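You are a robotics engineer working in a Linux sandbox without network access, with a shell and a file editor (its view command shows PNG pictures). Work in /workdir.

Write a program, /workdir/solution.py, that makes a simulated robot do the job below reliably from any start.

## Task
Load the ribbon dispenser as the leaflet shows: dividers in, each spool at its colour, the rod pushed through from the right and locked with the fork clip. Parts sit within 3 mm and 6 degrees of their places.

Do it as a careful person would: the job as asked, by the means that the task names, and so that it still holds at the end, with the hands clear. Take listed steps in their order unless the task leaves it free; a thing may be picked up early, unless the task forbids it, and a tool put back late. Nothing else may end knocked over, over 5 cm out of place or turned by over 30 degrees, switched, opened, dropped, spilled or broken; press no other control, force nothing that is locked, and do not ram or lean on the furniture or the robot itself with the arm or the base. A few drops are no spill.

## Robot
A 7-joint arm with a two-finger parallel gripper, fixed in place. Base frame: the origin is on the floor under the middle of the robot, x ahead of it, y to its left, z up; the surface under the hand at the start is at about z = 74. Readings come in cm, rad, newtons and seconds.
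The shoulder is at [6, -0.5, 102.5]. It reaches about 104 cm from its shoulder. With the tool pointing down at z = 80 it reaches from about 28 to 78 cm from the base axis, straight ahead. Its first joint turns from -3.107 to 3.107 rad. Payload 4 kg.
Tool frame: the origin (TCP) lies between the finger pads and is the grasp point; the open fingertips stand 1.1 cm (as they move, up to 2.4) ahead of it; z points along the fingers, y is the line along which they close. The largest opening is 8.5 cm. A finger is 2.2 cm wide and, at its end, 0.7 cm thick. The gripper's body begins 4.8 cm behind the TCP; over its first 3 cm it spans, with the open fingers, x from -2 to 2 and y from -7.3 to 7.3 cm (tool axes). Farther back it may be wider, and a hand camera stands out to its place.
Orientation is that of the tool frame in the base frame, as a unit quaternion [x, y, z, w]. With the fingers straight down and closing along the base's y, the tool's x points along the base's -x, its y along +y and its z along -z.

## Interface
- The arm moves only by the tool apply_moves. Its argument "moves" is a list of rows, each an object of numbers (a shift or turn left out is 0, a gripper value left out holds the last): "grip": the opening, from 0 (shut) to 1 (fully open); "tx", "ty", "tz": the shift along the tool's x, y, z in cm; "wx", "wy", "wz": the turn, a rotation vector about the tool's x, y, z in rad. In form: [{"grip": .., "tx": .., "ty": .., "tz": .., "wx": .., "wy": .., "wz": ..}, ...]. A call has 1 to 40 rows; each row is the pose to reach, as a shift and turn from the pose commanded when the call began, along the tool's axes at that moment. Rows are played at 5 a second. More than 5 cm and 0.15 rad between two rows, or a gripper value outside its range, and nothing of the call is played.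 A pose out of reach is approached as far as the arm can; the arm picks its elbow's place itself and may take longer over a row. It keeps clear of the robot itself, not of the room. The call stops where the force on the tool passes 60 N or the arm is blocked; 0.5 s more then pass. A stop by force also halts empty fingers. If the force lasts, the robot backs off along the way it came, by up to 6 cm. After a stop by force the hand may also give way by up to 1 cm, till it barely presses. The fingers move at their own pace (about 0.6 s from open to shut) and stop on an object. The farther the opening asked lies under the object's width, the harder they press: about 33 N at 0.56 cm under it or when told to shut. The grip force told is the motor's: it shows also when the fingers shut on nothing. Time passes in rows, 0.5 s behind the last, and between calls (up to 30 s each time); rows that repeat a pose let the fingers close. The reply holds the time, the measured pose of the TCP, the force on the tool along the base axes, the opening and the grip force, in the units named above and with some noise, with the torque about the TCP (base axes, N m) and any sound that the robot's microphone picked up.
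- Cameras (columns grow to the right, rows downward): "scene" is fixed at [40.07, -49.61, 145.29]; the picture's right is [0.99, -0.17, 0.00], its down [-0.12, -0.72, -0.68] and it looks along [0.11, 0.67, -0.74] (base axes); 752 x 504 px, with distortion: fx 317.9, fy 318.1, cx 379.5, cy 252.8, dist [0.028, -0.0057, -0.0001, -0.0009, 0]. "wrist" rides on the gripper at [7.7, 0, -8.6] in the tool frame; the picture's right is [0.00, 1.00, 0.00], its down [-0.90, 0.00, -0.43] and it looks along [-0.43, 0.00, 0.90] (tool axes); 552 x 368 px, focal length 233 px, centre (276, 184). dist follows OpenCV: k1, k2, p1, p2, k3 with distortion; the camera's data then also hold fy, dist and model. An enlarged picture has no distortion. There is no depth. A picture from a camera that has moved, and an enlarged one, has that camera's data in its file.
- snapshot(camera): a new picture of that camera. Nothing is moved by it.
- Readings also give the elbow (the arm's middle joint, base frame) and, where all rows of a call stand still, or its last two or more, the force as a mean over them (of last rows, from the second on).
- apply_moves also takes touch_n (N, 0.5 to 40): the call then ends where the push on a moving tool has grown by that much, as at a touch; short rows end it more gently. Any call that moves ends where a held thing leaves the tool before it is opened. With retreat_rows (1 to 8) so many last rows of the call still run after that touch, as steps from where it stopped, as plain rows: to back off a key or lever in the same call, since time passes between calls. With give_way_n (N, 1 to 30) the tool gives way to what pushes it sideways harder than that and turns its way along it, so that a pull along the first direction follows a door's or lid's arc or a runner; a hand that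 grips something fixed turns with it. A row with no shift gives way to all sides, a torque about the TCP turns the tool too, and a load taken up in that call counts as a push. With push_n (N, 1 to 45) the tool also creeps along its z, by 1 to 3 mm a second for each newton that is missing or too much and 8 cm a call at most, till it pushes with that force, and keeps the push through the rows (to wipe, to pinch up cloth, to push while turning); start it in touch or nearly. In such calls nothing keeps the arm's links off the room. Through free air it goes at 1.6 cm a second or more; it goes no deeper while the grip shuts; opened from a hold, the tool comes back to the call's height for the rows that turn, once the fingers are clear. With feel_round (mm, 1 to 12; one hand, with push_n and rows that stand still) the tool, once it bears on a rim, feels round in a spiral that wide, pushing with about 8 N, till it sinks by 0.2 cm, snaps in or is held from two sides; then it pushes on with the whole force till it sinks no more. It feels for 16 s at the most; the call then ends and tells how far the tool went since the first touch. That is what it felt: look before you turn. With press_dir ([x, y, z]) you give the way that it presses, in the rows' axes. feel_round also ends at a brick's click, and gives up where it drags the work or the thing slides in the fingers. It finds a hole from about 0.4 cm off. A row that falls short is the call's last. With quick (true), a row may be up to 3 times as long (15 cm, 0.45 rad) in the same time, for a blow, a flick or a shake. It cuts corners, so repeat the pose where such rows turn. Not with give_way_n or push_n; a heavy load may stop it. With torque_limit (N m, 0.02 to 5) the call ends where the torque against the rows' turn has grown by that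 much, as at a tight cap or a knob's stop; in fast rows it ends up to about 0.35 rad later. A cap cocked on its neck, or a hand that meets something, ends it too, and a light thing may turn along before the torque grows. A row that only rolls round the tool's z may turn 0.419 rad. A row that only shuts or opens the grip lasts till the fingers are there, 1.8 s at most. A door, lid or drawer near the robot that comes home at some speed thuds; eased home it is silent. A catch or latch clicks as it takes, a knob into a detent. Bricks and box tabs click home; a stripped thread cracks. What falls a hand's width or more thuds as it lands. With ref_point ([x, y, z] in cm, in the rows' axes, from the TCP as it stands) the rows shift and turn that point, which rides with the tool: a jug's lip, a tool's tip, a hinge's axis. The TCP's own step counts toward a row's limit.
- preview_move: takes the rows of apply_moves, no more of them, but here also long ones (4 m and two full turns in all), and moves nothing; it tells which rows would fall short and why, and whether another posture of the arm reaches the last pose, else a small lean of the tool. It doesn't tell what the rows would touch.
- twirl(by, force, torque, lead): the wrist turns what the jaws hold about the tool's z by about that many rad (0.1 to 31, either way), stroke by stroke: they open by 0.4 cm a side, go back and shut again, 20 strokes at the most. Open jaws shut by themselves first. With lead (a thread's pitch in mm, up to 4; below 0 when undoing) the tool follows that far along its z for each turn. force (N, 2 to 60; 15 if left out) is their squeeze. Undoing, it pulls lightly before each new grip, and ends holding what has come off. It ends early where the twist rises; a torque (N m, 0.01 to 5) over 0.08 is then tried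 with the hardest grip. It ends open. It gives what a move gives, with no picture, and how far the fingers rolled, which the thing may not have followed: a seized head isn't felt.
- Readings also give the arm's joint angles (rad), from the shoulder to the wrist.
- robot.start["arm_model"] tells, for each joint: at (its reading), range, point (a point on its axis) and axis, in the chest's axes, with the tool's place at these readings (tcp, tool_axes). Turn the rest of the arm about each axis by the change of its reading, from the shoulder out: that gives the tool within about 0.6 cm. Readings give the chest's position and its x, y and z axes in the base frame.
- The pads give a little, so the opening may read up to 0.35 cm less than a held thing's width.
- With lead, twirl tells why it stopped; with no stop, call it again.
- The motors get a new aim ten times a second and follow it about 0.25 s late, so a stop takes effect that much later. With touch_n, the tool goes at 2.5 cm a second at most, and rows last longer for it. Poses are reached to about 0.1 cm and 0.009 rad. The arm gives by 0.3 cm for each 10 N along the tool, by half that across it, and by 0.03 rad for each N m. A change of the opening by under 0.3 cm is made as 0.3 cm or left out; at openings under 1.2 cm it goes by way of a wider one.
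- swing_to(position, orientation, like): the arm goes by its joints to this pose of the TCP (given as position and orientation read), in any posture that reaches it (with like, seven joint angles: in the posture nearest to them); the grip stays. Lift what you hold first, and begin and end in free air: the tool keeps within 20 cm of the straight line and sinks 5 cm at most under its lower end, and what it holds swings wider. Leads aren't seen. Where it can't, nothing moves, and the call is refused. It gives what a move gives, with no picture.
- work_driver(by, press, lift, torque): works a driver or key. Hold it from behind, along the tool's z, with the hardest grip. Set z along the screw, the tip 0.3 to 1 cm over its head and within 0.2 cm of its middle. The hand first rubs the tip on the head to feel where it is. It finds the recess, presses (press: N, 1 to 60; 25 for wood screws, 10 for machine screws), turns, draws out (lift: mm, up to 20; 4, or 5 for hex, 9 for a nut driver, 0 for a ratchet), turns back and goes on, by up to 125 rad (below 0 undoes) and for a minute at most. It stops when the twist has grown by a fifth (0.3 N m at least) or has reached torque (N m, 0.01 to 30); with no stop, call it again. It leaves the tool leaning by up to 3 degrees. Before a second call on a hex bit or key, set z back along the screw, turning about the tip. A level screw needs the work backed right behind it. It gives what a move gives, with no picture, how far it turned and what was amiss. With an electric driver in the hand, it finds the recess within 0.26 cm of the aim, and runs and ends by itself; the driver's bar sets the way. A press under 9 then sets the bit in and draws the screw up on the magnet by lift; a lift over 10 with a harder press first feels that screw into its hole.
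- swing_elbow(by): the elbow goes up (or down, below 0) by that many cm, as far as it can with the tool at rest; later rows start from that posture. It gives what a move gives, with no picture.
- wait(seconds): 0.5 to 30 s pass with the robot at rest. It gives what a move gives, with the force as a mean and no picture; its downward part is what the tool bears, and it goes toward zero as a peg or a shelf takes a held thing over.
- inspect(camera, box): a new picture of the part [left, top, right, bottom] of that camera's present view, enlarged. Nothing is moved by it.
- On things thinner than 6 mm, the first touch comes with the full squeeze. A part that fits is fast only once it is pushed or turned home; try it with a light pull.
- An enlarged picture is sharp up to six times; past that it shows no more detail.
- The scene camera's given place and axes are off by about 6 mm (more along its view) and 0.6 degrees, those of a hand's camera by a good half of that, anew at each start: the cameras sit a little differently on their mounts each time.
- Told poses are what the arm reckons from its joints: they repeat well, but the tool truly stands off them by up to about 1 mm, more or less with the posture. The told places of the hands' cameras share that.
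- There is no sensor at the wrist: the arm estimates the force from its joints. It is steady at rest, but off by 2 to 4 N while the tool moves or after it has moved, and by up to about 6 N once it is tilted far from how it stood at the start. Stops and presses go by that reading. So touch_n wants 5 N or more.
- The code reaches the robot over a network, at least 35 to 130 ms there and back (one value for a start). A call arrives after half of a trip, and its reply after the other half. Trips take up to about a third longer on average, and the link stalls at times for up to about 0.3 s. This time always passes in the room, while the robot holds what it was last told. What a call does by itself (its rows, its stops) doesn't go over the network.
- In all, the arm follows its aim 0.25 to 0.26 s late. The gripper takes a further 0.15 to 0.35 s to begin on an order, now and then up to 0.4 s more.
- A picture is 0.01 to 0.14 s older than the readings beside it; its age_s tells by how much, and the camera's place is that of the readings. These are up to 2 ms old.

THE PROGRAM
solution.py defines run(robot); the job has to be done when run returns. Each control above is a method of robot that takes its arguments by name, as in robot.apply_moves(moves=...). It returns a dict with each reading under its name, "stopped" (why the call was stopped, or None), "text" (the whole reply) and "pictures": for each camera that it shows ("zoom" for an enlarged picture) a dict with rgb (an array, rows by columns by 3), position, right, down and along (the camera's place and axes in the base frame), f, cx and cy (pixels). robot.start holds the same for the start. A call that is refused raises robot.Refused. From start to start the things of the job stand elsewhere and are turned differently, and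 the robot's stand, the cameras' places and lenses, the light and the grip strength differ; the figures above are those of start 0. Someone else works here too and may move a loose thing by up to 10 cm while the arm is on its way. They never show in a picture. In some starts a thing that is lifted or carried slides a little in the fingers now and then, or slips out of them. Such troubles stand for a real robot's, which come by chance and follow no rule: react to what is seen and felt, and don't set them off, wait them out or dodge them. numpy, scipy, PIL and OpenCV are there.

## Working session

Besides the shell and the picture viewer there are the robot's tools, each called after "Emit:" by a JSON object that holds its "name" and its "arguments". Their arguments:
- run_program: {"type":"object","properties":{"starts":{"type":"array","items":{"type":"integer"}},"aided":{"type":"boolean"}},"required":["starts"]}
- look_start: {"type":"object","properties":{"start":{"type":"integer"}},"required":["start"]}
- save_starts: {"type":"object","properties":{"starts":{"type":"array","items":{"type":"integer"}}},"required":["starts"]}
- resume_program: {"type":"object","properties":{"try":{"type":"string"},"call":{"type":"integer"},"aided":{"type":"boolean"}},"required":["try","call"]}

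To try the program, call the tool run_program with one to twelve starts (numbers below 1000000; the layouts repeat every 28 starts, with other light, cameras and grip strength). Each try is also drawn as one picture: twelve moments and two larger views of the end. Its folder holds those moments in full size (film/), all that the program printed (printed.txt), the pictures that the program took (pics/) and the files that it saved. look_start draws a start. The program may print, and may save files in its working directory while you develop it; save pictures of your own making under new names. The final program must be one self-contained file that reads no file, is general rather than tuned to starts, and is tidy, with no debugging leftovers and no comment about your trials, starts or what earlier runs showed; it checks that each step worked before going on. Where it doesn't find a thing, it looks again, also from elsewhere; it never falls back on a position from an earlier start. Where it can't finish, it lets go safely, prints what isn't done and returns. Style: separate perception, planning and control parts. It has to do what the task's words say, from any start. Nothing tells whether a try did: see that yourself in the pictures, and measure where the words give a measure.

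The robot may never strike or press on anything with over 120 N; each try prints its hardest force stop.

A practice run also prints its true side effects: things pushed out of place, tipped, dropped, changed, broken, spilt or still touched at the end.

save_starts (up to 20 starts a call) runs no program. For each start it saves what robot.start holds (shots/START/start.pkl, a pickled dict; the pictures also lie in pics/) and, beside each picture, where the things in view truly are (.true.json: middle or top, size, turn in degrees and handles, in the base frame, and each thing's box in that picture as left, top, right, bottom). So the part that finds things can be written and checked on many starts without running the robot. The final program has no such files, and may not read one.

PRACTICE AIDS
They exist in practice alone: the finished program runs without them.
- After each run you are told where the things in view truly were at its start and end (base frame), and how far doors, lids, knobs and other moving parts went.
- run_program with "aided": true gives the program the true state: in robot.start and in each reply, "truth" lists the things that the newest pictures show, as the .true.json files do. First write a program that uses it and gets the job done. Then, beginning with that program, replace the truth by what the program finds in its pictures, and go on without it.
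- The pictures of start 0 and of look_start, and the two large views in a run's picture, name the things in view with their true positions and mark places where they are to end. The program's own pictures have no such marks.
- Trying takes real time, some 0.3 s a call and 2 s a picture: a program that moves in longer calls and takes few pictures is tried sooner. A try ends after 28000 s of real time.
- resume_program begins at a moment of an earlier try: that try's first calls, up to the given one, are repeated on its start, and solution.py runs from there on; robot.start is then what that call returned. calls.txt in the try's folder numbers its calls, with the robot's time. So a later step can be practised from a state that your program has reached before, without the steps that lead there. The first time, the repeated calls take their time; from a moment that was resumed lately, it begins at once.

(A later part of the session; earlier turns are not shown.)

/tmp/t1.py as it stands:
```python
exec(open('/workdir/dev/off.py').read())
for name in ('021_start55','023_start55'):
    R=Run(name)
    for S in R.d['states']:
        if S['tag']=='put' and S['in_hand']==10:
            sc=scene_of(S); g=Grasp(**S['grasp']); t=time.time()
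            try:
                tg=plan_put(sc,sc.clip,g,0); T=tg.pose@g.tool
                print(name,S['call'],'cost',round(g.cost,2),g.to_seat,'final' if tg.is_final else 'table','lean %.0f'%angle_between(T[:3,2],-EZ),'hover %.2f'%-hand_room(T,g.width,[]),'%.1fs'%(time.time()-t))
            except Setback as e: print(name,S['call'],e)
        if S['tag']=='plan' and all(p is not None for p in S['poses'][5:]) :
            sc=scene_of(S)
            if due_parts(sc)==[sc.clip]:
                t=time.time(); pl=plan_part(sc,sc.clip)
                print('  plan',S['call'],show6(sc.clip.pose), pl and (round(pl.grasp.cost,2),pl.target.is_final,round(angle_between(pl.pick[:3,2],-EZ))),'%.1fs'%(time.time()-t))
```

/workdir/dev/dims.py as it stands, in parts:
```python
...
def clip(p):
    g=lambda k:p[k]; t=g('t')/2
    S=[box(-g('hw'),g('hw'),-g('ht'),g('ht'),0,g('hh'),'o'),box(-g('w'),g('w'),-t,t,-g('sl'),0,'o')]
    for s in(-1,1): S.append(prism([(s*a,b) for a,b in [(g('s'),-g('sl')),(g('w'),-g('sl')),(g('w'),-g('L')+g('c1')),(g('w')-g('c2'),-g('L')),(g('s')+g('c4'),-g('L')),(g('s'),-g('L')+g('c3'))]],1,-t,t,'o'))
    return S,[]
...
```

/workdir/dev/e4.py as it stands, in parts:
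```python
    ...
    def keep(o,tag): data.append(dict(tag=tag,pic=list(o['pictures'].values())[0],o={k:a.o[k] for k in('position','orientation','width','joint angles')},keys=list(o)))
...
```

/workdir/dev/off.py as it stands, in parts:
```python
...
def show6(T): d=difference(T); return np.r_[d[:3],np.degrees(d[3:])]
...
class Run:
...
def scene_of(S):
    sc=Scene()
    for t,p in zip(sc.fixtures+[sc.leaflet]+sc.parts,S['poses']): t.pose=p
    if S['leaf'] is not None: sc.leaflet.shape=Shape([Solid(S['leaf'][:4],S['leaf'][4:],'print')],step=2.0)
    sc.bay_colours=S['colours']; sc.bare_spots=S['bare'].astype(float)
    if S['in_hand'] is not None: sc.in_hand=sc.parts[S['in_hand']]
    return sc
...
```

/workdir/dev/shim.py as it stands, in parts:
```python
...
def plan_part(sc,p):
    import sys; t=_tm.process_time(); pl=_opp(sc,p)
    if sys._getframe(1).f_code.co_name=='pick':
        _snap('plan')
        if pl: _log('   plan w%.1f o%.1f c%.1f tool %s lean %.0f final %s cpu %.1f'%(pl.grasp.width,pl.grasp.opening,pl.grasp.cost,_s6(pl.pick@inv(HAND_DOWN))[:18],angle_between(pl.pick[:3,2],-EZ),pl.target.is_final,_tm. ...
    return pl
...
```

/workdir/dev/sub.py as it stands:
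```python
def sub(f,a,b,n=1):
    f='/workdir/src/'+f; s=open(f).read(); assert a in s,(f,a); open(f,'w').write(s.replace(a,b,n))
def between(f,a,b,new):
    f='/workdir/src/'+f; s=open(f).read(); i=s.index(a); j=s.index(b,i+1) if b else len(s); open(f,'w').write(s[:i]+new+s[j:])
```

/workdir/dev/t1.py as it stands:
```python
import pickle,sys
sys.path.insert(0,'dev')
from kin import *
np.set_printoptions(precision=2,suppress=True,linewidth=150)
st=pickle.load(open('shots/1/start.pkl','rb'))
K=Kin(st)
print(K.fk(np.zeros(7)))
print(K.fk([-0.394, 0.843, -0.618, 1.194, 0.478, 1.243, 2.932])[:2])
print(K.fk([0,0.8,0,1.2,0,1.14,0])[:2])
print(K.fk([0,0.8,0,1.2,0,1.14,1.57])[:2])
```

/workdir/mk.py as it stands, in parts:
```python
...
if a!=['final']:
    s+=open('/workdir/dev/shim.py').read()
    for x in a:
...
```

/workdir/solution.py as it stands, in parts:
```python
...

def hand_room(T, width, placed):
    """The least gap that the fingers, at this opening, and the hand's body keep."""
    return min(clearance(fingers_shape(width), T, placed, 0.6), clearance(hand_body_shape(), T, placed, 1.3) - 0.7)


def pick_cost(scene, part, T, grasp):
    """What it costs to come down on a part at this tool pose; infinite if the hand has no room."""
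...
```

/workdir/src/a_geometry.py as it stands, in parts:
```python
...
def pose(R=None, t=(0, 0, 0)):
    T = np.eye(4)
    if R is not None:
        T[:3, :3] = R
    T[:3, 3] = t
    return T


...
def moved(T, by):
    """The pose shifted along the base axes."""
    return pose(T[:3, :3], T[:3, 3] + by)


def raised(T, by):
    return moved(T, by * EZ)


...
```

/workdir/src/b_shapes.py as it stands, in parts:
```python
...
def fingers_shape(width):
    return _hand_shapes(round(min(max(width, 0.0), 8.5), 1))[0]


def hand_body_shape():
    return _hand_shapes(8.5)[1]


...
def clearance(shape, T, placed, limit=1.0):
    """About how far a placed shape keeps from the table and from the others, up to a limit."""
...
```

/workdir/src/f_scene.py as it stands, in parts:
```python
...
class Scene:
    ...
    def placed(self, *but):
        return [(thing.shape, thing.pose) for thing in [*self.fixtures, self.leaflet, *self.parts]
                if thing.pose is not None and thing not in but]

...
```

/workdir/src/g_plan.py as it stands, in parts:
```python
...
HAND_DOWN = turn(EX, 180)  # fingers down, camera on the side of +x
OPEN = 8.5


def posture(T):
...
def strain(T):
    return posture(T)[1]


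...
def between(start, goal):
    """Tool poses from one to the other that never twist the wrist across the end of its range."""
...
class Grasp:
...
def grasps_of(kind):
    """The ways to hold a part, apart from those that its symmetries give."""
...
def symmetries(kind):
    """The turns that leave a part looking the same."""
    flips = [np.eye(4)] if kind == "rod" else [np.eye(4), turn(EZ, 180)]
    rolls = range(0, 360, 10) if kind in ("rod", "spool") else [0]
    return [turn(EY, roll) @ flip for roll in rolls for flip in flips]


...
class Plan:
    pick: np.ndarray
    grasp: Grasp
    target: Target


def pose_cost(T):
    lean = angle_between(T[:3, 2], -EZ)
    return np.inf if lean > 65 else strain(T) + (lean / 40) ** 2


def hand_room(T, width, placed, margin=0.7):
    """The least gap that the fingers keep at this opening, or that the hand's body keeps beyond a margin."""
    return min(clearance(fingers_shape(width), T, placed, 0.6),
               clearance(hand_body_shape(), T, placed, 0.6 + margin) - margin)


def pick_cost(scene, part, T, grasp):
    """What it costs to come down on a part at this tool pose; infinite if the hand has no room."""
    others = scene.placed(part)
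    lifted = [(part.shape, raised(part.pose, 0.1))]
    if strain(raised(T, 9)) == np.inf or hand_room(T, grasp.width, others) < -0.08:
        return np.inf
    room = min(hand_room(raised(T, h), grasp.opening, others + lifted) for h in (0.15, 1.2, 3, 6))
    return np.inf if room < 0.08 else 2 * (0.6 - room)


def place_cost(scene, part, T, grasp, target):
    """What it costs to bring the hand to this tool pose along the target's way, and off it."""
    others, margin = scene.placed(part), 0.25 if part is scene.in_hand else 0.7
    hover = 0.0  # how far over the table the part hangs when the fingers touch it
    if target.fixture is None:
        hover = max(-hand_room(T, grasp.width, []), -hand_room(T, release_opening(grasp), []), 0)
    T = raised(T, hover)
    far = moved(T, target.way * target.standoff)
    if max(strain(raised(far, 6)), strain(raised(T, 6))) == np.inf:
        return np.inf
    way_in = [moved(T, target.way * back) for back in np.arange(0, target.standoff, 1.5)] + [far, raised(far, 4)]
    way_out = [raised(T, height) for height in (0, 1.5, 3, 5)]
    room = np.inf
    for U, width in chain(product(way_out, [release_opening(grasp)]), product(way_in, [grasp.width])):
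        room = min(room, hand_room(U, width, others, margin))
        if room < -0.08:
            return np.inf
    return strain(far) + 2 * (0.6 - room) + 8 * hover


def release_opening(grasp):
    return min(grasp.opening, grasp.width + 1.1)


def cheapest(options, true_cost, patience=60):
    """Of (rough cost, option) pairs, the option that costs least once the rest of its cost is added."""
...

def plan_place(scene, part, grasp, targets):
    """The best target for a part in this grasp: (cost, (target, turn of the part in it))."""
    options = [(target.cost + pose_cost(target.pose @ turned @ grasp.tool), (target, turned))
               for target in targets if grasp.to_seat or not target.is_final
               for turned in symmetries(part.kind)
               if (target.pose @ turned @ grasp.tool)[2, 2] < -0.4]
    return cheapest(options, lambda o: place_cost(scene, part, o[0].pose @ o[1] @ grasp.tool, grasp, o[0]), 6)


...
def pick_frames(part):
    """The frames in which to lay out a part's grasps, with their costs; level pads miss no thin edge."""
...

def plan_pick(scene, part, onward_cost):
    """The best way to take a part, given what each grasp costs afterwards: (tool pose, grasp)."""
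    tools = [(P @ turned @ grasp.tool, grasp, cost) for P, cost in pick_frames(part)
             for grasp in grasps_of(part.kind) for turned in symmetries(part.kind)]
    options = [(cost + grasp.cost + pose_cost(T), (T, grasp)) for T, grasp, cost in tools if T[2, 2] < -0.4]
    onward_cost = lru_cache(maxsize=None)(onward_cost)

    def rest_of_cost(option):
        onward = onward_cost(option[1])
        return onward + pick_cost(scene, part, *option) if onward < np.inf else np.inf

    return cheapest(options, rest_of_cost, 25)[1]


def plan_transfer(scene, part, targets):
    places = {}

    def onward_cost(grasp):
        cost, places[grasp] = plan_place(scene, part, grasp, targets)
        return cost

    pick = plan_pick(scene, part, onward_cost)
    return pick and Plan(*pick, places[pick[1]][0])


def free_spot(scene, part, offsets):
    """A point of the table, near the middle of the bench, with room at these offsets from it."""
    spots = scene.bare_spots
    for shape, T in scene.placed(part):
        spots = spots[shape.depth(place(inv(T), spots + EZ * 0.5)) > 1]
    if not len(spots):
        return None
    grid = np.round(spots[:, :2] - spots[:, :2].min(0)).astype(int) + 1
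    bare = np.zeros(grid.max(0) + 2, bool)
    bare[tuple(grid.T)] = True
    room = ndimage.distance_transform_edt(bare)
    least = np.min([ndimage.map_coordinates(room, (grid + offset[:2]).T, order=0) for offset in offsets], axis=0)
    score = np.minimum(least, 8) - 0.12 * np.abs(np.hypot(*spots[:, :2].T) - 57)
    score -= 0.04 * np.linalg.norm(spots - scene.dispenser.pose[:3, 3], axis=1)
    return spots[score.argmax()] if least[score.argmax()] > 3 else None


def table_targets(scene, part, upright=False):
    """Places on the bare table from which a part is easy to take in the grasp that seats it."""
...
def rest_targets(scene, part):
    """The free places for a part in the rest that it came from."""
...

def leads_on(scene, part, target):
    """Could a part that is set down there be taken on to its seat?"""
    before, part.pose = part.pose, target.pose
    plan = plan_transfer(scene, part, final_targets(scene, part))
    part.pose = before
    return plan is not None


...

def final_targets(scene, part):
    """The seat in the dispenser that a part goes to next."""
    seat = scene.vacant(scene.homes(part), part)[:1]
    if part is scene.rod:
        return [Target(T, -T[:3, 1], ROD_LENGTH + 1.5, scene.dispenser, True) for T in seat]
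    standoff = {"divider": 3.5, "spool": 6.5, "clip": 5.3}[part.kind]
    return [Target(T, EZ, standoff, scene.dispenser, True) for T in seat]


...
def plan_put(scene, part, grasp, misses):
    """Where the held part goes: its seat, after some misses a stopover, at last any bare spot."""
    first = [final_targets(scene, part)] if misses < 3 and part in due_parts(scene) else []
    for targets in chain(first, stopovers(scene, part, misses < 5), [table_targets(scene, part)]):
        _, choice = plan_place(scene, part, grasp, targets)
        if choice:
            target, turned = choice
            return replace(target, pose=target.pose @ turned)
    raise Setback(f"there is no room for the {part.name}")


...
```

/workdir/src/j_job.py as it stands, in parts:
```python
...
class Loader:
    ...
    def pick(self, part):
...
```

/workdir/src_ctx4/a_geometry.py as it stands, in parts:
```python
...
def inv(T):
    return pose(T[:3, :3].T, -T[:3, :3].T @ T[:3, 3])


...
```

```bash
cd /workdir && cat > /tmp/t2.py <<'EOF'
exec(open('/workdir/dev/off.py').read())
R=Run('021_start55')
for call in (286,304,322,340,358):
    S=[s for s in R.d['states'] if s['call']==call and s['tag']=='put'][-1]
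    sc=scene_of(S); g=Grasp(**S['grasp']); tg=final_targets(sc,sc.clip)[0]
    print(call,'tool in clip',show6(g.tool@inv(HAND_DOWN)))
    for tn in symmetries('clip'):
        T=tg.pose@tn@g.tool
        names=[t.name for t in sc.fixtures+[sc.leaflet]+sc.parts if t.pose is not None]
        fr={n:round(clearance(fingers_shape(w),T,[p],0.6),2) for n,p in zip(names,sc.placed()) for w in (g.width,)}
        fo={n:round(clearance(fingers_shape(release_opening(g)),T,[p],0.6),2) for n,p in zip(names,sc.placed())}
        br={n:round(clearance(hand_body_shape(),T,[p],1.3),2) for n,p in zip(names,sc.placed())}
        print('   pose cost %.2f'%pose_cost(T),'strain',[round(strain(raised(T,h)),2) for h in (0,5.3,11.3)],'fingers',{k:v for k,v in fr.items() if v<0.6},{k:v for k,v in fo.items() if v<0.6},'body',{k:v for k,v in br.items() if v<1.3})
S=[s for s in R.d['states'] if s['call']==315 and s['tag']=='plan'][-1]
sc=scene_of(S); tgs=final_targets(sc,sc.clip)
print('disp',show6(sc.dispenser.pose))
for g in grasps_of('clip'):
    if g.to_seat:
        c,ch=plan_place(sc,sc.clip,g,tgs)
        if c<np.inf:
            pk=[(round(pose_cost(sc.clip.pose@tn@g.tool),2),round(pick_cost(sc,sc.clip,sc.clip.pose@tn@g.tool,g),2)) for tn in symmetries('clip') if (sc.clip.pose@tn@g.tool)[2,2]<-0.4]
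            print(show6(g.tool@inv(HAND_DOWN)),'g %.2f place %.2f'%(g.cost,c),pk)
EOF
python3 /tmp/t2.py
```

```text
286 tool in clip [  0.03   2.18   2.16 -36.13  37.03  84.99]
   pose cost inf strain [inf, inf, inf] fingers {} {} body {}
   pose cost 1.36 strain [0.0, 0.0, 0.0] fingers {'dispenser': 0.19, 'red spool': -0.02} {'dispenser': 0.51, 'red spool': 0.28} body {'dispenser': 0.82, 'pink spool': 0.31}
304 tool in clip [  0.     2.14   2.12 -36.63  35.41  84.34]
   pose cost inf strain [inf, inf, inf] fingers {} {} body {}
   pose cost 1.33 strain [0.0, 0.0, 0.0] fingers {'dispenser': 0.13, 'red spool': -0.08} {'dispenser': 0.47, 'red spool': 0.22} body {'dispenser': 0.9, 'pink spool': 0.36}
322 tool in clip [  0.03   2.15   2.05 -35.92  35.82  84.51]
   pose cost inf strain [inf, inf, inf] fingers {} {} body {}
   pose cost 1.31 strain [0.0, 0.0, 0.0] fingers {'dispenser': 0.08, 'red spool': -0.08} {'dispenser': 0.47, 'red spool': 0.21} body {'dispenser': 0.89, 'pink spool': 0.36}
340 tool in clip [  0.01   2.12   2.09 -36.27  35.36  84.62]
   pose cost inf strain [inf, inf, inf] fingers {} {} body {}
   pose cost 1.31 strain [0.0, 0.0, 0.0] fingers {'dispenser': 0.11, 'red spool': -0.09} {'dispenser': 0.47, 'red spool': 0.2} body {'dispenser': 0.94, 'pink spool': 0.38}
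358 tool in clip [ -0.01   1.51   2.3  -28.24  27.75  86.87]
   pose cost 1.07 strain [0.27, 0.49, 1.15] fingers {} {} body {}
   pose cost 0.80 strain [0.0, 0.0, 0.0] fingers {'dispenser': 0.14, 'red spool': 0.1} {'dispenser': 0.46, 'red spool': 0.31} body {}
disp [64.8   4.83 73.98 -0.05  0.1  -5.81]
[  0.     1.93   2.18 -35.18  35.18  84.92] g 0.50 place 2.61 [(1.7, 0.33)]
[  0.     1.93   2.18 -35.18  35.18  84.92] g 1.10 place 2.61 [(1.7, 0.57)]
[  0.     1.84   2.37 -31.3   31.3   85.99] g 0.75 place 2.05 [(inf, inf)]
[  0.     1.84   2.37 -31.3   31.3   85.99] g 1.35 place 2.05 [(inf, inf)]
[  0.     1.74   2.06 -27.41  27.41  86.94] g 0.50 place 1.56 [(inf, inf)]
[  0.     1.74   2.06 -27.41  27.41  86.94] g 1.10 place 1.56 [(inf, inf)]
[  0.     1.74   2.56 -27.41  27.41  86.94] g 1.00 place 1.60 [(inf, inf)]
[  0.     1.74   2.56 -27.41  27.41  86.94] g 1.60 place 1.60 [(inf, inf)]
[  0.    -1.74   2.06  27.41 -27.41  86.94] g 0.50 place 1.77 [(inf, inf)]
[  0.    -1.74   2.06  27.41 -27.41  86.94] g 1.10 place 1.77 [(inf, inf)]
[  0.    -1.74   2.56  27.41 -27.41  86.94] g 1.00 place 1.68 [(inf, inf)]
[  0.    -1.74   2.56  27.41 -27.41  86.94] g 1.60 place 1.68 [(inf, inf)]
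[  0.    -1.84   2.37  31.3  -31.3   85.99] g 0.75 place 2.11 [(inf, inf)]
[  0.    -1.84   2.37  31.3  -31.3   85.99] g 1.35 place 2.11 [(inf, inf)]
[  0.    -1.93   2.18  35.18 -35.18  84.92] g 0.50 place 2.47 [(inf, inf)]
[  0.    -1.93   2.18  35.18 -35.18  84.92] g 1.10 place 2.47 [(inf, inf)]
[ -0.69   0.     2.8  -31.26   0.   177.27] g 3.00 place 2.36 []
[  0.     0.     2.92   0.     0.   180.  ] g 2.50 place 0.79 []
[   0.69    0.      2.8   -31.26   -0.   -177.27] g 3.00 place 1.40 []
```

```bash
cd /workdir && python3 - <<'EOF'
exec(open('dev/sub.py').read())
between('g_plan.py','def hand_room','def pick_cost','''def hand_room(T, width, placed):
    """The least gap that the fingers, at this opening, and the hand's body keep."""
    return min(clearance(fingers_shape(width), T, placed, 0.6), clearance(hand_body_shape(), T, placed, 1.3) - 0.7)


''')
between('g_plan.py','def place_cost','def release_opening','''def place_cost(scene, part, T, grasp, target, least_room):
    """What it costs to bring the hand to this tool pose along the target's way, and off it."""
    others, hover = scene.placed(part), 0.0  # how far over the table the part hangs when the fingers touch it
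    if target.fixture is None:
        hover = max(-hand_room(T, grasp.width, []), -hand_room(T, release_opening(grasp), []), 0)
    T = raised(T, hover)
    far = moved(T, target.way * target.standoff)
    if max(strain(raised(far, 6)), strain(raised(T, 6))) == np.inf:
        return np.inf
    way_in = [moved(T, target.way * back) for back in np.arange(0, target.standoff, 1.5)] + [far, raised(far, 4)]
    way_out = [raised(T, height) for height in (0, 1.5, 3, 5)]
    room = np.inf
    for U, width in chain(product(way_out, [release_opening(grasp)]), product(way_in, [grasp.width])):
        room = min(room, hand_room(U, width, others))
        if room < least_room:
            return np.inf
    return strain(far) + 2 * (0.6 - room) + 8 * hover


''')
sub('g_plan.py','def plan_place(scene, part, grasp, targets):','def plan_place(scene, part, grasp, targets, least_room=GRAZE):')
sub('g_plan.py','grasp, o[0]), 6)','grasp, o[0], least_room), 6)')
sub('g_plan.py','hand_room(T, grasp.width, others) < -0.08','hand_room(T, grasp.width, others) < GRAZE')
sub('g_plan.py','OPEN = 8.5\n','OPEN = 8.5\nGRAZE, BRUSH = -0.08, -0.35  # the least room for the hand in a plan, and with a part that it already holds\n')
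sub('g_plan.py','_, choice = plan_place(scene, part, grasp, targets)','_, choice = plan_place(scene, part, grasp, targets, BRUSH)')
sub('g_plan.py','''    target: Target

''','''    target: Target
    cost: float

''')
sub('g_plan.py','given what each grasp costs afterwards: (tool pose, grasp)."""','given what each grasp costs afterwards: (cost, (tool pose, grasp))."""')
sub('g_plan.py','return cheapest(options, rest_of_cost, 25)[1]','return cheapest(options, rest_of_cost, 25)')
sub('g_plan.py','''    pick = plan_pick(scene, part, onward_cost)
    return pick and Plan(*pick, places[pick[1]][0])''','''    cost, pick = plan_pick(scene, part, onward_cost)
    return pick and Plan(*pick, places[pick[1]][0], cost)''')
between('g_plan.py','def leads_on','def final_targets','''def leading_on(scene, part, targets):
    """Those of the targets from which a part could be taken on to its seat, with the cost of that added."""
    before, found = part.pose, []
    for target in targets:
        part.pose = target.pose
        plan = plan_transfer(scene, part, final_targets(scene, part))
        if plan:
            found.append(replace(target, cost=target.cost + plan.cost))
    part.pose = before
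    return found


def stopovers(scene, part, use_rest=True):
    """Lists of places, best first, where a part can be set down to be taken in a better grasp."""
    if use_rest:
        yield leading_on(scene, part, rest_targets(scene, part))
    for upright in (True, False) if part.kind == "spool" else (False,):
        yield leading_on(scene, part, table_targets(scene, part, upright))


''')
EOF
grep -n "Plan(\|\.target\b" src/*.py; python3 /tmp/t1.py
```

```text
src/g_plan.py:310:    return pick and Plan(*pick, places[pick[1]][0], cost)
  plan 261 [73.17 14.24 74.78 82.06 15.7  17.39] (4, False, 7) 3.2s
021_start55 268 cost 4 False table lean 5 hover -0.10 2.4s
  plan 279 [ 56.05 -14.03  74.58  57.86 -78.07 -83.83] (0.5, True, 41) 0.2s
021_start55 286 cost 0.5 True table lean 39 hover -0.40 2.4s
  plan 297 [ 56.07 -14.17  74.59  59.05 -77.21 -83.04] (0.5, True, 41) 0.2s
021_start55 304 cost 0.5 True final lean 46 hover -0.60 0.2s
  plan 315 [ 56.19 -14.12  74.59  58.87 -77.4  -82.99] (0.5, True, 41) 0.2s
021_start55 322 cost 0.5 True final lean 46 hover -0.60 0.2s
  plan 333 [ 56.25 -14.2   74.58  58.72 -77.58 -82.88] (0.5, True, 41) 0.2s
021_start55 340 cost 0.5 True final lean 46 hover -0.60 0.2s
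  plan 351 [ 56.39 -14.12  74.58  58.52 -77.36 -82.76] (0.75, True, 46) 0.2s
021_start55 358 cost 0.75 True final lean 36 hover -0.60 0.2s
  plan 252 [73.19 14.29 74.66 84.67 14.   19.84] (4, False, 6) 3.1s
023_start55 259 cost 4 False table lean 6 hover 0.14 2.4s
023_start55 279 cost 4 False table lean 6 hover 0.14 2.4s
023_start55 299 cost 4 False table lean 6 hover 0.14 2.3s
023_start55 319 cost 4 False table lean 6 hover 0.14 2.4s
023_start55 339 cost 4 False table lean 6 hover 0.14 2.3s
023_start55 359 cost 4 False table lean 6 hover 0.14 2.3s
023_start55 379 cost 4 False table lean 6 hover 0.14 2.4s
  plan 411 [58.6   2.61 75.38 67.26 71.96 71.94] (2.25, False, 0) 3.1s
023_start55 418 cost 2.25 False table lean 2 hover 0.09 2.4s
023_start55 438 cost 2.25 False table lean 2 hover 0.09 2.4s
023_start55 458 cost 2.25 False table lean 2 hover 0.09 2.3s
  plan 490 [ 51.02  24.49  74.9   52.88 105.88  90.4 ] (1.5, False, 25) 2.7s
023_start55 497 cost 1.5 False table lean 11 hover -0.29 2.4s
  plan 508 [ 56.03 -14.06  74.76 -45.32 -87.86  98.27] (0.5, True, 38) 0.3s
```

```bash
cd /workdir && python3 - <<'EOF'
exec(open('dev/sub.py').read())
sub('g_plan.py','GRAZE, BRUSH = -0.08, -0.35','GRAZE, BRUSH = -0.08, -0.45')
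sub('g_plan.py','''    grasp: Grasp
    target: Target
    cost: float
''','''    grasp: Grasp
    cost: float
''')
between('g_plan.py','def plan_pick','def free_spot','''def plan_transfer(scene, part, targets):
    """The best way to take a part so that it can be put at one of the targets, or None."""
    tools = [(P @ turned @ grasp.tool, grasp, cost) for P, cost in pick_frames(part)
             for grasp in grasps_of(part.kind) for turned in symmetries(part.kind)]
    options = [(cost + grasp.cost + pose_cost(T), (T, grasp)) for T, grasp, cost in tools if T[2, 2] < -0.4]

    @lru_cache(maxsize=None)
    def onward_cost(grasp):
        return plan_place(scene, part, grasp, targets)[0]

    def rest_of_cost(option):
        onward = onward_cost(option[1])
        return onward + pick_cost(scene, part, *option) if onward < np.inf else np.inf

    cost, pick = cheapest(options, rest_of_cost, 25)
    return pick and Plan(*pick, cost)


''')
s=open('dev/shim.py').read()
s=s.replace("final %s cpu","cost %.1f cpu").replace("pl.target.is_final","pl.cost")
open('dev/shim.py','w').write(s)
EOF
grep -ln "\.target\b" dev/*.py; sed -i 's/pl.target.is_final/round(pl.cost,1)/' /tmp/t1.py; python3 /tmp/t1.py | head -8; python3 mk.py && cat dev/lay.py
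```

```text
  plan 261 [73.17 14.24 74.78 82.06 15.7  17.39] (4, 10.9, 7) 2.6s
021_start55 268 cost 4 False table lean 5 hover -0.10 1.9s
  plan 279 [ 56.05 -14.03  74.58  57.86 -78.07 -83.83] (0.5, 5.1, 41) 0.1s
021_start55 286 cost 0.5 True final lean 47 hover -0.60 0.2s
  plan 297 [ 56.07 -14.17  74.59  59.05 -77.21 -83.04] (0.5, 5.1, 41) 0.1s
021_start55 304 cost 0.5 True final lean 46 hover -0.60 0.2s
  plan 315 [ 56.19 -14.12  74.59  58.87 -77.4  -82.99] (0.5, 5.1, 41) 0.1s
021_start55 322 cost 0.5 True final lean 46 hover -0.60 0.2s
exec(open('/workdir/dev/off.py').read())
def layouts():
    L=[]
    for l in open('/workdir/all.txt'):
        if l[0]!=' ': L.append([]); continue
        m=re.match(r'\s*(.*?) (\[.*?\]) (\[.*?\]) (\S+) (\S+)',l); L[-1].append((m[1],np.array(eval(m[2])),float(m[4])))
    return L
def truth_scene(items):
    sc=Scene(); sc.bay_colours=list(COLOURS); dv=[(p,a) for n,p,a in items if n=='black divider']
    for n,p,a in items:
        if 'dispenser' in n:
            R=turn(EZ,a+90); sc.dispenser.pose=shift(*(p[:2]-R[:2,1]*.25),74)@R
        if n.endswith('ribbon spool'): sc.spools[n.split()[0]].pose=shift(*p)@turn(EZ,a)
        if n=='spool rest': sc.spool_rest.pose=shift(p[0],p[1],74)@turn(EZ,a+90)
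        if 'clip' in n: T=turn(EZ,a+90)@turn(EX,85.5); sc.clip.pose=moved(T,np.r_[p[:2],74.46]-place(T,CLIP.middle))
        if n=='spindle rod': T=turn(EZ,a); sc.rod.pose=moved(T,p-place(T,ROD.middle)); sc.rod_rest.pose=shift(*place(sc.rod.pose,(0,8.5,0))[:2],74)@T
    for d,(p,a) in zip(sc.dividers,dv): d.pose=shift(p[0],p[1],74.57)@turn(EZ,a+90)
    R=turn(EZ,dv[0][1]+90); top=max(dv,key=lambda d:d[0][1])[0]; sc.rack.pose=shift(*(top[:2]-R[:2,1]*4.5),74)@R
    x=sc.rack.pose[0,3]+5.3; y=sc.dispenser.pose[1,3]
    sc.leaflet.shape=Shape([prism(np.array([(-0.5, 0), (20, 0), (20, 32), (15, 32)])+(x,74),1,y-24,y+24,'print')],step=2.0); sc.leaflet.pose=np.eye(4)
    sc.bare_spots=np.array([p for p in product(range(25,90),range(int(y)-30,int(y)+35),[74.]) if sc.on_bench(p)])
    return sc
def play(sc,verbose=False):
    out=[]
    for _ in range(30):
        if sc.are_home(sc.parts): break
        part=next_part(sc); pl=plan_part(sc,part)
        if pl is None: out.append('!'+part.name); break
        part.pose=None; sc.in_hand=part; tg=plan_put(sc,part,pl.grasp,0); T=tg.pose@pl.grasp.tool
        d=(inv(sc.dispenser.pose)@T)
        if verbose or part.kind in('clip','rod') or not tg.is_final or pl.grasp.cost>.6:
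            out.append('%s c%.1f L%.0f s%.1f>%s'%(part.kind[:3],pl.grasp.cost,angle_between(pl.pick[:3,2],-EZ),strain(pl.pick),'table' if not tg.is_final else '%s%.0f%s s%.1f'%('out' if d[1,2]<0 else 'in',angle_between(T[:3,2],-EZ),'u' if T[2,0]>0 else 'd',strain(T))))
        part.pose=tg.pose; sc.in_hand=None
    return out
if __name__=='__main__':
    L=layouts()
    for k in map(int,sys.argv[1:]): print(k,' | '.join(play(truth_scene(L[k]))),flush=True)
```

```bash
cd /workdir && (python3 dev/lay.py $(seq 0 13) > /tmp/l1.txt 2>&1 & python3 dev/lay.py $(seq 14 27) > /tmp/l2.txt 2>&1; wait); cat /tmp/l1.txt /tmp/l2.txt | cut -c1-200
```

```text
0 rod c0.0 L21 s0.0>in36d s0.0 | cli c0.0 L40 s0.6>out45d s0.0
1 rod c0.0 L21 s0.0>in23d s0.0 | cli c0.0 L40 s0.6>out45d s0.0
2 rod c0.4 L18 s0.0>in35d s0.0 | cli c2.2 L5 s0.0>table | cli c0.0 L40 s0.2>out45u s0.1
3 rod c0.0 L23 s0.1>in23d s0.0 | cli c0.0 L40 s0.7>out45d s0.0
4 rod c0.0 L21 s0.0>in36d s0.0 | cli c0.0 L40 s0.2>out45d s0.0
5 rod c0.0 L21 s0.0>in29d s0.0 | cli c4.0 L5 s0.0>table | cli c0.0 L40 s0.1>out45u s0.2
6 rod c0.0 L21 s0.0>in21d s0.0 | cli c0.0 L40 s0.3>out45d s0.1
7 rod c0.0 L21 s0.0>in23d s0.0 | cli c1.5 L10 s0.1>table | cli c0.2 L45 s0.2>out40u s0.4
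8 rod c0.0 L21 s0.0>in23d s0.0 | cli c1.5 L10 s0.0>table | cli c0.8 L45 s0.6>in40d s0.0
9 rod c0.0 L21 s0.0>in36d s0.0 | cli c0.0 L40 s0.1>out45d s0.0
10 rod c0.0 L21 s0.0>in23d s0.0 | cli c1.5 L10 s0.1>table | cli c0.0 L40 s0.2>out45u s0.2
11 rod c0.4 L18 s0.0>in21d s0.0 | cli c1.5 L10 s0.0>table | cli c0.0 L40 s0.6>out45d s0.0
12 rod c0.0 L21 s0.0>in21d s0.0 | cli c1.5 L10 s0.1>table | cli c0.2 L45 s0.6>out40d s0.4
13 rod c0.0 L21 s0.0>in21d s0.0 | cli c0.0 L40 s0.6>out45d s0.0
14 rod c0.0 L21 s0.0>in29d s0.0 | cli c0.0 L40 s0.6>out45d s0.0
15 rod c0.0 L21 s0.0>in23d s0.0 | cli c1.2 L25 s0.1>out60u s0.3
16 rod c0.0 L23 s0.3>in23d s0.0 | cli c0.8 L25 s0.1>out60u s0.4
17 rod c0.0 L21 s0.0>in21d s0.0 | cli c1.5 L10 s0.0>table | cli c0.8 L45 s0.6>in40d s0.0
18 rod c0.0 L21 s0.0>in21d s0.0 | cli c2.2 L5 s0.9>table | cli c0.8 L45 s0.6>in40d s0.0
19 rod c0.0 L23 s0.1>in21d s0.0 | cli c0.2 L45 s0.6>out40d s0.1
20 rod c0.0 L21 s0.0>in29d s0.0 | cli c4.0 L5 s0.1>table | cli c0.0 L40 s0.6>out45d s0.0
21 rod c0.0 L23 s0.0>in21d s0.0 | cli c0.5 L40 s0.4>in45u s0.2
22 rod c2.6 L0 s0.1>table | rod c0.0 L19 s0.0>in29d s0.0 | cli c0.0 L40 s0.6>out45d s0.0
23 rod c0.0 L21 s0.0>in21d s0.0 | cli c2.2 L5 s0.1>table | cli c0.5 L40 s0.1>in45u s0.1
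24 rod c0.0 L23 s0.0>in21d s0.0 | cli c1.5 L10 s0.2>table | cli c0.0 L40 s0.2>out45u s0.2
25 rod c0.0 L21 s0.0>in29d s0.0 | cli c0.0 L40 s0.0>out45d s0.0
26 rod c0.0 L21 s0.0>in23d s0.0 | cli c4.0 L5 s0.2>table | cli c0.2 L45 s0.6>out40d s0.0
27 rod c0.0 L21 s0.0>in21d s0.0 | cli c4.0 L5 s0.0>table | cli c0.5 L40 s0.1>in45u s0.1
```

Emit:
{"name": "run_program", "arguments": {"starts": [55,33,56,57,61,62]}}

```text
start 55: the program ran to its end; ended at 569 s after 358 calls; force stops 0; side effects: none; picture: runs/024_start55/film.png
truly, at the start (base frame, cm): white ribbon dispenser middle [64.9, 5.2, 76.9], turned -96.0 degrees; red ribbon spool middle [51.0, 8.5, 77.1], turned -160.0 degrees; yellow ribbon spool middle [45.5, 23.8, 77.1], turned -160.0 degrees; green ribbon spool middle [52.8, 3.5, 77.1], turned -160.0 degrees; blue ribbon spool middle [47.4, 18.7, 77.1], turned -160.0 degrees; pink ribbon spool middle [49.2, 13.6, 77.1], turned -160.0 degrees; black divider middle [78.3, 9.4, 77.3], turned -93.0 degrees; black divider middle [78.0, 4.9, 77.3], turned -93.0 degrees; black divider middle [77.8, 0.4, 77.3], turned -93.0 degrees; black divider middle [77.6, -4.1, 77.3], turned -93.0 degrees; orange fork clip middle [72.7, 15.8, 74.7], turned -3.0 degrees; spindle rod middle [45.1, -12.6, 76.5], turned -18.0 degrees; rod rest middle [45.5, -11.6, 75.4], turned -108.0 degrees; spool rest middle [49.2, 13.6, 74.6], turned -70.0 degrees; divider rest middle [78.0, 4.9, 74.9], turned -93.0 degrees
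truly, at the end (base frame, cm): white ribbon dispenser middle [64.9, 5.2, 76.9], turned -96.0 degrees; red ribbon spool middle [65.5, 10.7, 78.0], turned 174.0 degrees; yellow ribbon spool middle [65.2, 7.8, 78.0], turned 174.0 degrees; green ribbon spool middle [64.9, 5.1, 78.0], turned 174.0 degrees; blue ribbon spool middle [64.5, 2.1, 78.0], turned 174.0 degrees; pink ribbon spool middle [64.3, -0.7, 78.0], turned 173.0 degrees; black divider middle [65.0, 6.4, 78.2], turned -96.0 degrees; black divider middle [65.3, 9.2, 78.2], turned -96.0 degrees; black divider middle [64.4, 0.7, 78.2], turned -96.0 degrees; black divider middle [64.7, 3.5, 78.2], turned -96.0 degrees; orange fork clip middle [65.7, 12.9, 78.7], turned 84.0 degrees; spindle rod middle [64.8, 4.7, 78.0], turned -6.0 degrees; divider rest middle [78.0, 4.9, 74.9], turned -93.0 degrees; leaflet middle [93.2, 3.0, 87.3], turned -90.0 degrees; spool rest middle [49.2, 13.6, 74.6], turned -70.0 degrees; rod rest middle [45.5, -11.5, 75.4], turned -108.0 degrees
part slipped out of the fingers. | The dispenser is loaded and locked.

start 33: the program ran to its end; ended at 498 s after 309 calls; force stops 0; side effects: none; picture: runs/024_start33/film.png
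truly, at the start (base frame, cm): white ribbon dispenser middle [61.6, -8.4, 76.9], turned -90.0 degrees; red ribbon spool middle [49.4, 4.8, 77.1], turned -164.0 degrees; yellow ribbon spool middle [44.9, 20.3, 77.1], turned -164.0 degrees; green ribbon spool middle [50.9, -0.4, 77.1], turned -164.0 degrees; blue ribbon spool middle [46.4, 15.1, 77.1], turned -164.0 degrees; pink ribbon spool middle [47.9, 9.9, 77.1], turned -164.0 degrees; black divider middle [72.9, 6.7, 77.3], turned -88.0 degrees; black divider middle [73.0, 2.2, 77.3], turned -88.0 degrees; black divider middle [73.1, -2.3, 77.3], turned -88.0 degrees; black divider middle [73.3, -6.8, 77.3], turned -88.0 degrees; orange fork clip middle [68.6, 13.9, 74.8], turned -36.0 degrees; spindle rod middle [46.9, -17.0, 76.5], turned 38.0 degrees; spool rest middle [47.9, 9.9, 74.6], turned -74.0 degrees; rod rest middle [46.3, -16.1, 75.4], turned -52.0 degrees; divider rest middle [73.0, 2.2, 74.9], turned -88.0 degrees
truly, at the end (base frame, cm): white ribbon dispenser middle [62.0, -17.0, 76.9], turned -89.0 degrees; red ribbon spool middle [61.9, -11.4, 78.0], turned 1.0 degrees; yellow ribbon spool middle [61.9, -14.3, 78.0], turned 1.0 degrees; green ribbon spool middle [62.0, -17.3, 78.0], turned -179.0 degrees; blue ribbon spool middle [62.0, -20.2, 78.0], turned 1.0 degrees; pink ribbon spool middle [62.1, -22.9, 78.0], turned -179.0 degrees; black divider middle [62.0, -21.5, 78.2], turned -89.0 degrees; black divider middle [62.0, -15.8, 78.2], turned -89.0 degrees; black divider middle [62.0, -12.9, 78.2], turned -89.0 degrees; black divider middle [62.0, -18.7, 78.2], turned -89.0 degrees; orange fork clip middle [61.8, -9.2, 78.7], turned -89.0 degrees; spindle rod middle [62.0, -17.4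, 78.0], turned 1.0 degrees; spool rest middle [47.9, 9.9, 74.6], turned -74.0 degrees; divider rest middle [73.0, 2.2, 74.9], turned -88.0 degrees; rod rest middle [46.3, -16.1, 75.4], turned -52.0 degrees; leaflet middle [88.8, -5.9, 87.3], turned -91.0 degrees
dispenser is not where it was. | The dispenser is loaded and locked.

start 56: the program ran to its end; ended at 442 s after 277 calls; force stops 0; side effects: none; picture: runs/024_start56/film.png
truly, at the start (base frame, cm): white ribbon dispenser middle [65.8, -8.4, 76.9], turned -86.0 degrees; red ribbon spool middle [51.3, 0.6, 77.1], turned 164.0 degrees; yellow ribbon spool middle [55.7, 16.1, 77.1], turned 164.0 degrees; green ribbon spool middle [49.9, -4.6, 77.1], turned 164.0 degrees; blue ribbon spool middle [54.3, 10.9, 77.1], turned 164.0 degrees; pink ribbon spool middle [52.8, 5.8, 77.1], turned 164.0 degrees; black divider middle [78.2, -1.5, 77.3], turned -92.0 degrees; black divider middle [78.0, -6.0, 77.3], turned -92.0 degrees; black divider middle [77.9, -10.5, 77.3], turned -92.0 degrees; black divider middle [77.8, -15.0, 77.3], turned -92.0 degrees; orange fork clip middle [64.7, 13.1, 74.5], turned -145.0 degrees; spindle rod middle [45.3, -20.0, 76.5], turned -32.0 degrees; rod rest middle [46.0, -19.1, 75.4], turned -122.0 degrees; spool rest middle [52.8, 5.8, 74.6], turned -106.0 degrees
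truly, at the end (base frame, cm): white ribbon dispenser middle [65.8, -8.4, 76.9], turned -87.0 degrees; red ribbon spool middle [65.6, -2.9, 78.0], turned -176.0 degrees; yellow ribbon spool middle [65.7, -5.7, 78.0], turned -177.0 degrees; green ribbon spool middle [65.9, -8.6, 78.0], turned -177.0 degrees; blue ribbon spool middle [66.1, -11.5, 78.0], turned -177.0 degrees; pink ribbon spool middle [66.2, -14.3, 78.0], turned -177.0 degrees; black divider middle [65.7, -7.2, 78.2], turned -87.0 degrees; black divider middle [65.6, -4.4, 78.2], turned -86.0 degrees; black divider middle [66.1, -12.9, 78.2], turned -86.0 degrees; black divider middle [66.0, -10.0, 78.2], turned -87.0 degrees; orange fork clip middle [65.4, -0.7, 78.7], turned -87.0 degrees; spindle rod middle [65.9, -8.8, 78.0], turned 3.0 degrees; spool rest middle [52.8, 5.7, 74.6], turned -106.0 degrees; divider rest middle [78.0, -6.0, 74.9], turned -92.0 degrees; rod rest middle [46.0, -19.1, 75.4], turned -122.0 degrees; leaflet middle [93.2, -7.0, 87.3], turned -90.0 degrees
The dispenser is loaded and locked.

start 57: the program ran to its end; ended at 430 s after 277 calls; force stops 0; side effects: none; picture: runs/024_start57/film.png
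truly, at the start (base frame, cm): white ribbon dispenser middle [61.6, -5.9, 76.9], turned -94.0 degrees; red ribbon spool middle [46.4, 1.4, 77.1], turned -169.0 degrees; yellow ribbon spool middle [43.2, 17.3, 77.1], turned -169.0 degrees; green ribbon spool middle [47.4, -3.9, 77.1], turned -169.0 degrees; blue ribbon spool middle [44.3, 12.0, 77.1], turned -169.0 degrees; pink ribbon spool middle [45.3, 6.7, 77.1], turned -169.0 degrees; black divider middle [73.6, 2.5, 77.3], turned -90.0 degrees; black divider middle [73.6, -2.0, 77.3], turned -90.0 degrees; black divider middle [73.6, -6.5, 77.3], turned -90.0 degrees; black divider middle [73.6, -11.0, 77.3], turned -90.0 degrees; orange fork clip middle [67.7, 13.4, 74.5], turned 175.0 degrees; spindle rod middle [44.5, -21.1, 76.5], turned -10.0 degrees; rod rest middle [44.7, -20.1, 75.4], turned -100.0 degrees; spool rest middle [45.3, 6.7, 74.6], turned -79.0 degrees
truly, at the end (base frame, cm): white ribbon dispenser middle [61.6, -5.8, 76.9], turned -94.0 degrees; red ribbon spool middle [62.1, -0.2, 78.0], turned 176.0 degrees; yellow ribbon spool middle [61.9, -3.0, 78.0], turned -5.0 degrees; green ribbon spool middle [61.7, -5.9, 78.0], turned 176.0 degrees; blue ribbon spool middle [61.5, -8.9, 78.0], turned 176.0 degrees; pink ribbon spool middle [61.3, -11.6, 78.0], turned 176.0 degrees; black divider middle [61.5, -7.4, 78.2], turned -94.0 degrees; black divider middle [61.8, -4.6, 78.2], turned -94.0 degrees; black divider middle [61.9, -1.7, 78.2], turned -94.0 degrees; black divider middle [61.3, -10.3, 78.2], turned -95.0 degrees; orange fork clip middle [62.3, 1.9, 78.7], turned -94.0 degrees; spindle rod middle [61.6, -6.3, 78.0], turned -4.0 degrees; spool rest middle [45.3, 6.7,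 74.6], turned -79.0 degrees; divider rest middle [73.6, -2.0, 74.9], turned -90.0 degrees; leaflet middle [88.2, -7.0, 87.3], turned -90.0 degrees; rod rest middle [44.7, -20.1, 75.4], turned -100.0 degrees
The dispenser is loaded and locked.

start 61: the program ran to its end; ended at 490 s after 295 calls; force stops 0; side effects: none; picture: runs/024_start61/film.png
truly, at the start (base frame, cm): white ribbon dispenser middle [61.6, -8.4, 76.9], turned -89.0 degrees; red ribbon spool middle [49.4, 4.8, 77.1], turned -164.0 degrees; yellow ribbon spool middle [44.9, 20.3, 77.1], turned -164.0 degrees; green ribbon spool middle [50.9, -0.4, 77.1], turned -164.0 degrees; blue ribbon spool middle [46.4, 15.1, 77.1], turned -164.0 degrees; pink ribbon spool middle [47.9, 10.0, 77.1], turned -164.0 degrees; black divider middle [72.9, 6.7, 77.3], turned -88.0 degrees; black divider middle [73.0, 2.2, 77.3], turned -88.0 degrees; black divider middle [73.1, -2.3, 77.3], turned -88.0 degrees; black divider middle [73.3, -6.8, 77.3], turned -88.0 degrees; orange fork clip middle [68.6, 13.9, 74.8], turned -35.0 degrees; spindle rod middle [46.9, -17.0, 76.5], turned 38.0 degrees; spool rest middle [47.9, 10.0, 74.6], turned -74.0 degrees; rod rest middle [46.3, -16.1, 75.4], turned -52.0 degrees
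truly, at the end (base frame, cm): white ribbon dispenser middle [61.6, -8.4, 76.9], turned -89.0 degrees; red ribbon spool middle [61.5, -2.9, 78.0], turned -179.0 degrees; yellow ribbon spool middle [61.5, -5.9, 78.0], turned -180.0 degrees; green ribbon spool middle [61.6, -8.7, 78.0], turned 1.0 degrees; blue ribbon spool middle [61.6, -11.6, 78.0], turned 0.0 degrees; pink ribbon spool middle [61.7, -14.3, 78.0], turned 0.0 degrees; black divider middle [61.6, -4.4, 78.2], turned -90.0 degrees; black divider middle [61.5, -7.2, 78.2], turned -90.0 degrees; black divider middle [61.6, -10.1, 78.2], turned -90.0 degrees; black divider middle [61.6, -12.9, 78.2], turned -90.0 degrees; orange fork clip middle [61.5, -0.6, 78.7], turned -89.0 degrees; spindle rod middle [61.6, -8.9, 78.0], turned 1.0 degrees; spool rest middle [47.9, 10.0, 74.6], turned -74.0 degrees; divider rest middle [73.0, 2.2, 74.9], turned -88.0 degrees; rod rest middle [46.3, -16.1, 75.4], turned -52.0 degrees; leaflet middle [88.8, -5.9, 87.3], turned -91.0 degrees
The dispenser is loaded and locked.

start 62: the program ran to its end; ended at 435 s after 277 calls; force stops 0; side effects: none; picture: runs/024_start62/film.png
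truly, at the start (base frame, cm): white ribbon dispenser middle [62.6, 1.5, 76.9], turned -95.0 degrees; red ribbon spool middle [47.7, 8.5, 77.1], turned -172.0 degrees; yellow ribbon spool middle [45.3, 24.6, 77.1], turned -172.0 degrees; green ribbon spool middle [48.4, 3.2, 77.1], turned -172.0 degrees; blue ribbon spool middle [46.1, 19.2, 77.1], turned -172.0 degrees; pink ribbon spool middle [46.9, 13.9, 77.1], turned -172.0 degrees; black divider middle [73.6, 12.5, 77.3], turned -90.0 degrees; black divider middle [73.6, 8.0, 77.3], turned -90.0 degrees; black divider middle [73.6, 3.5, 77.3], turned -90.0 degrees; black divider middle [73.6, -1.0, 77.3], turned -90.0 degrees; orange fork clip middle [56.7, 19.3, 74.5], turned -87.0 degrees; spindle rod middle [50.2, -20.2, 76.5], turned 22.0 degrees; rod rest middle [49.8, -19.2, 75.4], turned -68.0 degrees; white shelf bar middle [49.8, -43.8, 74.8], turned -90.0 degrees; white shelf bar middle [57.3, -43.8, 74.8], turned -90.0 degrees; white shelf bar middle [64.8, -43.8, 74.8], turned -90.0 degrees
truly, at the end (base frame, cm): white ribbon dispenser middle [62.6, 1.5, 76.9], turned -96.0 degrees; red ribbon spool middle [63.1, 7.1, 78.0], turned -8.0 degrees; yellow ribbon spool middle [62.8, 4.1, 78.0], turned 175.0 degrees; green ribbon spool middle [62.5, 1.3, 78.0], turned 175.0 degrees; blue ribbon spool middle [62.2, -1.4, 78.0], turned 175.0 degrees; pink ribbon spool middle [62.0, -4.4, 78.0], turned 175.0 degrees; black divider middle [62.4, -0.1, 78.2], turned -96.0 degrees; black divider middle [63.0, 5.6, 78.2], turned -96.0 degrees; black divider middle [62.7, 2.7, 78.2], turned -96.0 degrees; black divider middle [62.1, -3.0, 78.2], turned -96.0 degrees; orange fork clip middle [63.4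, 9.2, 78.7], turned -96.0 degrees; spindle rod middle [62.5, 1.1, 78.0], turned -6.0 degrees; spool rest middle [46.9, 13.9, 74.6], turned -82.0 degrees; divider rest middle [73.6, 8.0, 74.9], turned -90.0 degrees; leaflet middle [88.2, 3.0, 87.3], turned -90.0 degrees; rod rest middle [49.8, -19.2, 75.4], turned -68.0 degrees
The dispenser is loaded and locked.
```

```bash
cd /workdir && grep -n -B14 -A22 "SETBACK" runs/024_start33/log.txt | cut -c1-170; grep -n -B6 -A6 "SETBACK" runs/024_start55/log.txt | cut -c1-200; cat runs/024_start33/printed.txt | tail -5
```

```text
34-   fit#72 look_over rod_rest [11, 12] d [-0.00 0.00 -0.05 | 0.0 0.0 0.0] e0.70 t0.96 s0.72
35-   find_loose clip #79 [67.63 10.81 75.03 | 80.7 -21.2 -5.1] e0.32 t0.70 s1.00
36-   find_loose clip #86 [68.69 14.02 74.47 | 9.0 128.9 97.2] e0.32 t0.74 s1.00
37-   find_loose clip #93 [68.17 12.38 74.64 | 83.0 -20.9 -4.7] e0.70 t1.00 s1.00
38-pick @35 t64 divider
39-   fit#95 measure divider [17, 18] d [0.04 -0.02 0.05 | 0.2 0.1 -0.0] e0.70 t0.95 s0.88
40-   fit#96 measure divider [18] d [-0.02 0.00 0.01 | -0.0 -0.0 -0.0] e0.77 t0.95 s0.90
41-   plan w0.4 o1.7 c0.0 tool [73.17 -2.44 79.97 lean 0 cost 0.1 cpu 0.0
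42-   fit#97 measure divider [17, 18, 19] d [0.00 -0.01 -0.00 | -0.0 -0.0 0.0] e0.68 t0.94 s0.90
43-   fit#98 measure divider [19] d [0.03 -0.01 -0.00 | -0.0 0.0 -0.0] e0.61 t0.96 s1.00
44-   fit#99 measure_held divider [20] d [0.00 0.03 0.03 | 0.0 0.2 -0.0] e0.59 t1.00 s0.94
45-put @45 t78 divider
46-   fit#100 measure_held divider [21, 22] d [-0.04 0.00 0.07 | -0.0 0.1 0.0] e0.62 t0.84 s0.94
47-   fit#101 measure_fixture dispenser [21, 22] d [0.27 -0.08 -0.07 | 0.0 -0.0 -0.0] e0.20 t0.33 s0.86
48:SETBACK @49 the dispenser is not where it was
49-take_stock @49 t81 
50-   find_fixture dispenser #105 [61.90 -17.34 73.93 | 0.0 0.0 0.7] e0.71 t0.82 s1.00
51-   find_fixture rack #109 [72.98 1.99 73.96 | 0.0 0.0 1.4] e0.64 t0.91 s0.76
52-   find_fixture spool_rest #113 [47.96 9.80 74.00 | 0.0 0.0 15.8] e0.54 t0.41 s0.77
53-   find_fixture rod_rest #117 [46.63 -16.60 73.96 | 0.0 0.0 37.8] e0.71 t0.89 s1.00
54-   fit#118 look_over dispenser [25, 26] d [0.12 0.03 0.03 | 0.0 0.0 0.0] e0.73 t0.87 s1.00
55-   fit#119 look_over dispenser [25, 26] d [-0.00 0.00 -0.02 | 0.0 0.0 0.0] e0.73 t0.87 s1.00
56-   fit#120 look_over rack [27, 28] d [0.02 0.13 -0.07 | 0.0 0.0 0.1] e0.62 t0.93 s1.00
57-   find_seated divider #124 [72.99 2.10 74.46 | 0.1 0.1 1.6] e0.68 t0.94 s0.87
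58-   find_seated divider #128 [73.23 -6.95 74.36 | 0.1 0.1 1.7] e0.68 t0.94 s0.83
59-   find_seated divider #132 [72.88 6.62 74.51 | 0.4 0.1 1.5] e0.68 t0.93 s0.90
60-   fit#133 look_over rack [27, 28] d [-0.00 0.00 -0.10 | 0.0 0.0 -0.0] e0.65 t0.98 s0.87
61-   fit#134 look_over spool_rest [29, 30] d [-0.02 0.14 0.03 | 0.0 0.0 0.2] e0.44 t0.47 s1.00
62-   find_seated red spool #138 [49.40 4.73 76.85 | 1.4 0.2 15.9] e0.82 t0.95 s1.00
63-   find_seated yellow spool #142 [44.92 20.34 76.90 | -0.5 -0.1 16.0] e0.79 t0.89 s1.00
64-   find_seated green spool #146 [50.92 -0.55 76.76 | 0.5 0.1 16.0] e0.75 t0.95 s1.00
65-   find_seated blue spool #150 [46.42 15.09 76.91 | -0.9 -0.1 16.0] e0.84 t0.82 s1.00
66-   find_seated pink spool #154 [47.90 9.91 76.89 | 0.1 0.0 15.9] e0.80 t0.90 s1.00
67-   fit#155 look_over spool_rest [29, 30] d [-0.00 -0.00 0.02 | 0.0 0.0 0.0] e0.51 t0.93 s0.40
68-   fit#156 look_over rod_rest [31, 32] d [0.01 -0.09 -0.04 | 0.0 0.0 0.1] e0.66 t0.83 s1.00
69-   find_seated rod #159 [51.53 -22.99 76.43 | -0.2 -0.1 37.8] e0.76 t0.84 s1.00
70-   fit#160 look_over rod_rest [31, 32] d [-0.00 0.00 -0.06 | 0.0 0.0 0.0] e0.68 t0.97 s0.71
206-   fit#205 measure clip [90, 91] d [0.02 -0.09 -0.03 | -0.5 0.5 -2.2] e0.65 t0.99 s1.00
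207-   fit#206 measure clip [91] d [-0.00 -0.11 0.01 | -0.0 0.0 0.0] e0.69 t1.00 s1.00
208-   plan w2.9 o4.0 c4.0 tool [71.68 17.94 76.55 lean 8 cost 10.7 cpu 3.6
209-   fit#208 measure clip [90, 91, 92] d [0.01 -0.00 -0.06 | 0.0 0.0 0.0] e0.57 t0.99 s1.00
210-   fit#209 measure clip [92] d [0.05 0.10 -0.02 | -0.0 -0.0 -0.0] e0.58 t0.98 s1.00
211-   SOUND @262 heard: thud
212:SETBACK @262 the part slipped out of the fingers
213-take_stock @264 t413 
214-   find_fixture dispenser #214 [64.80 4.91 73.98 | 0.0 0.0 -6.1] e0.71 t0.47 s1.00
215-   find_fixture rack #218 [78.06 4.81 73.99 | 0.0 0.0 177.1] e0.67 t0.96 s0.53
216-   find_fixture spool_rest #222 [49.19 13.62 74.00 | 0.0 0.0 19.8] e0.55 t0.96 s0.98
217-   find_fixture rod_rest #226 [45.31 -12.24 74.00 | 0.0 0.0 162.4] e0.64 t0.94 s0.90
218-   fit#227 look_over dispenser [95, 96] d [-0.00 -0.05 0.02 | 0.0 0.0 0.1] e0.83 t0.81 s0.47
dispenser is not where it was. | The dispenser is loaded and locked.
```

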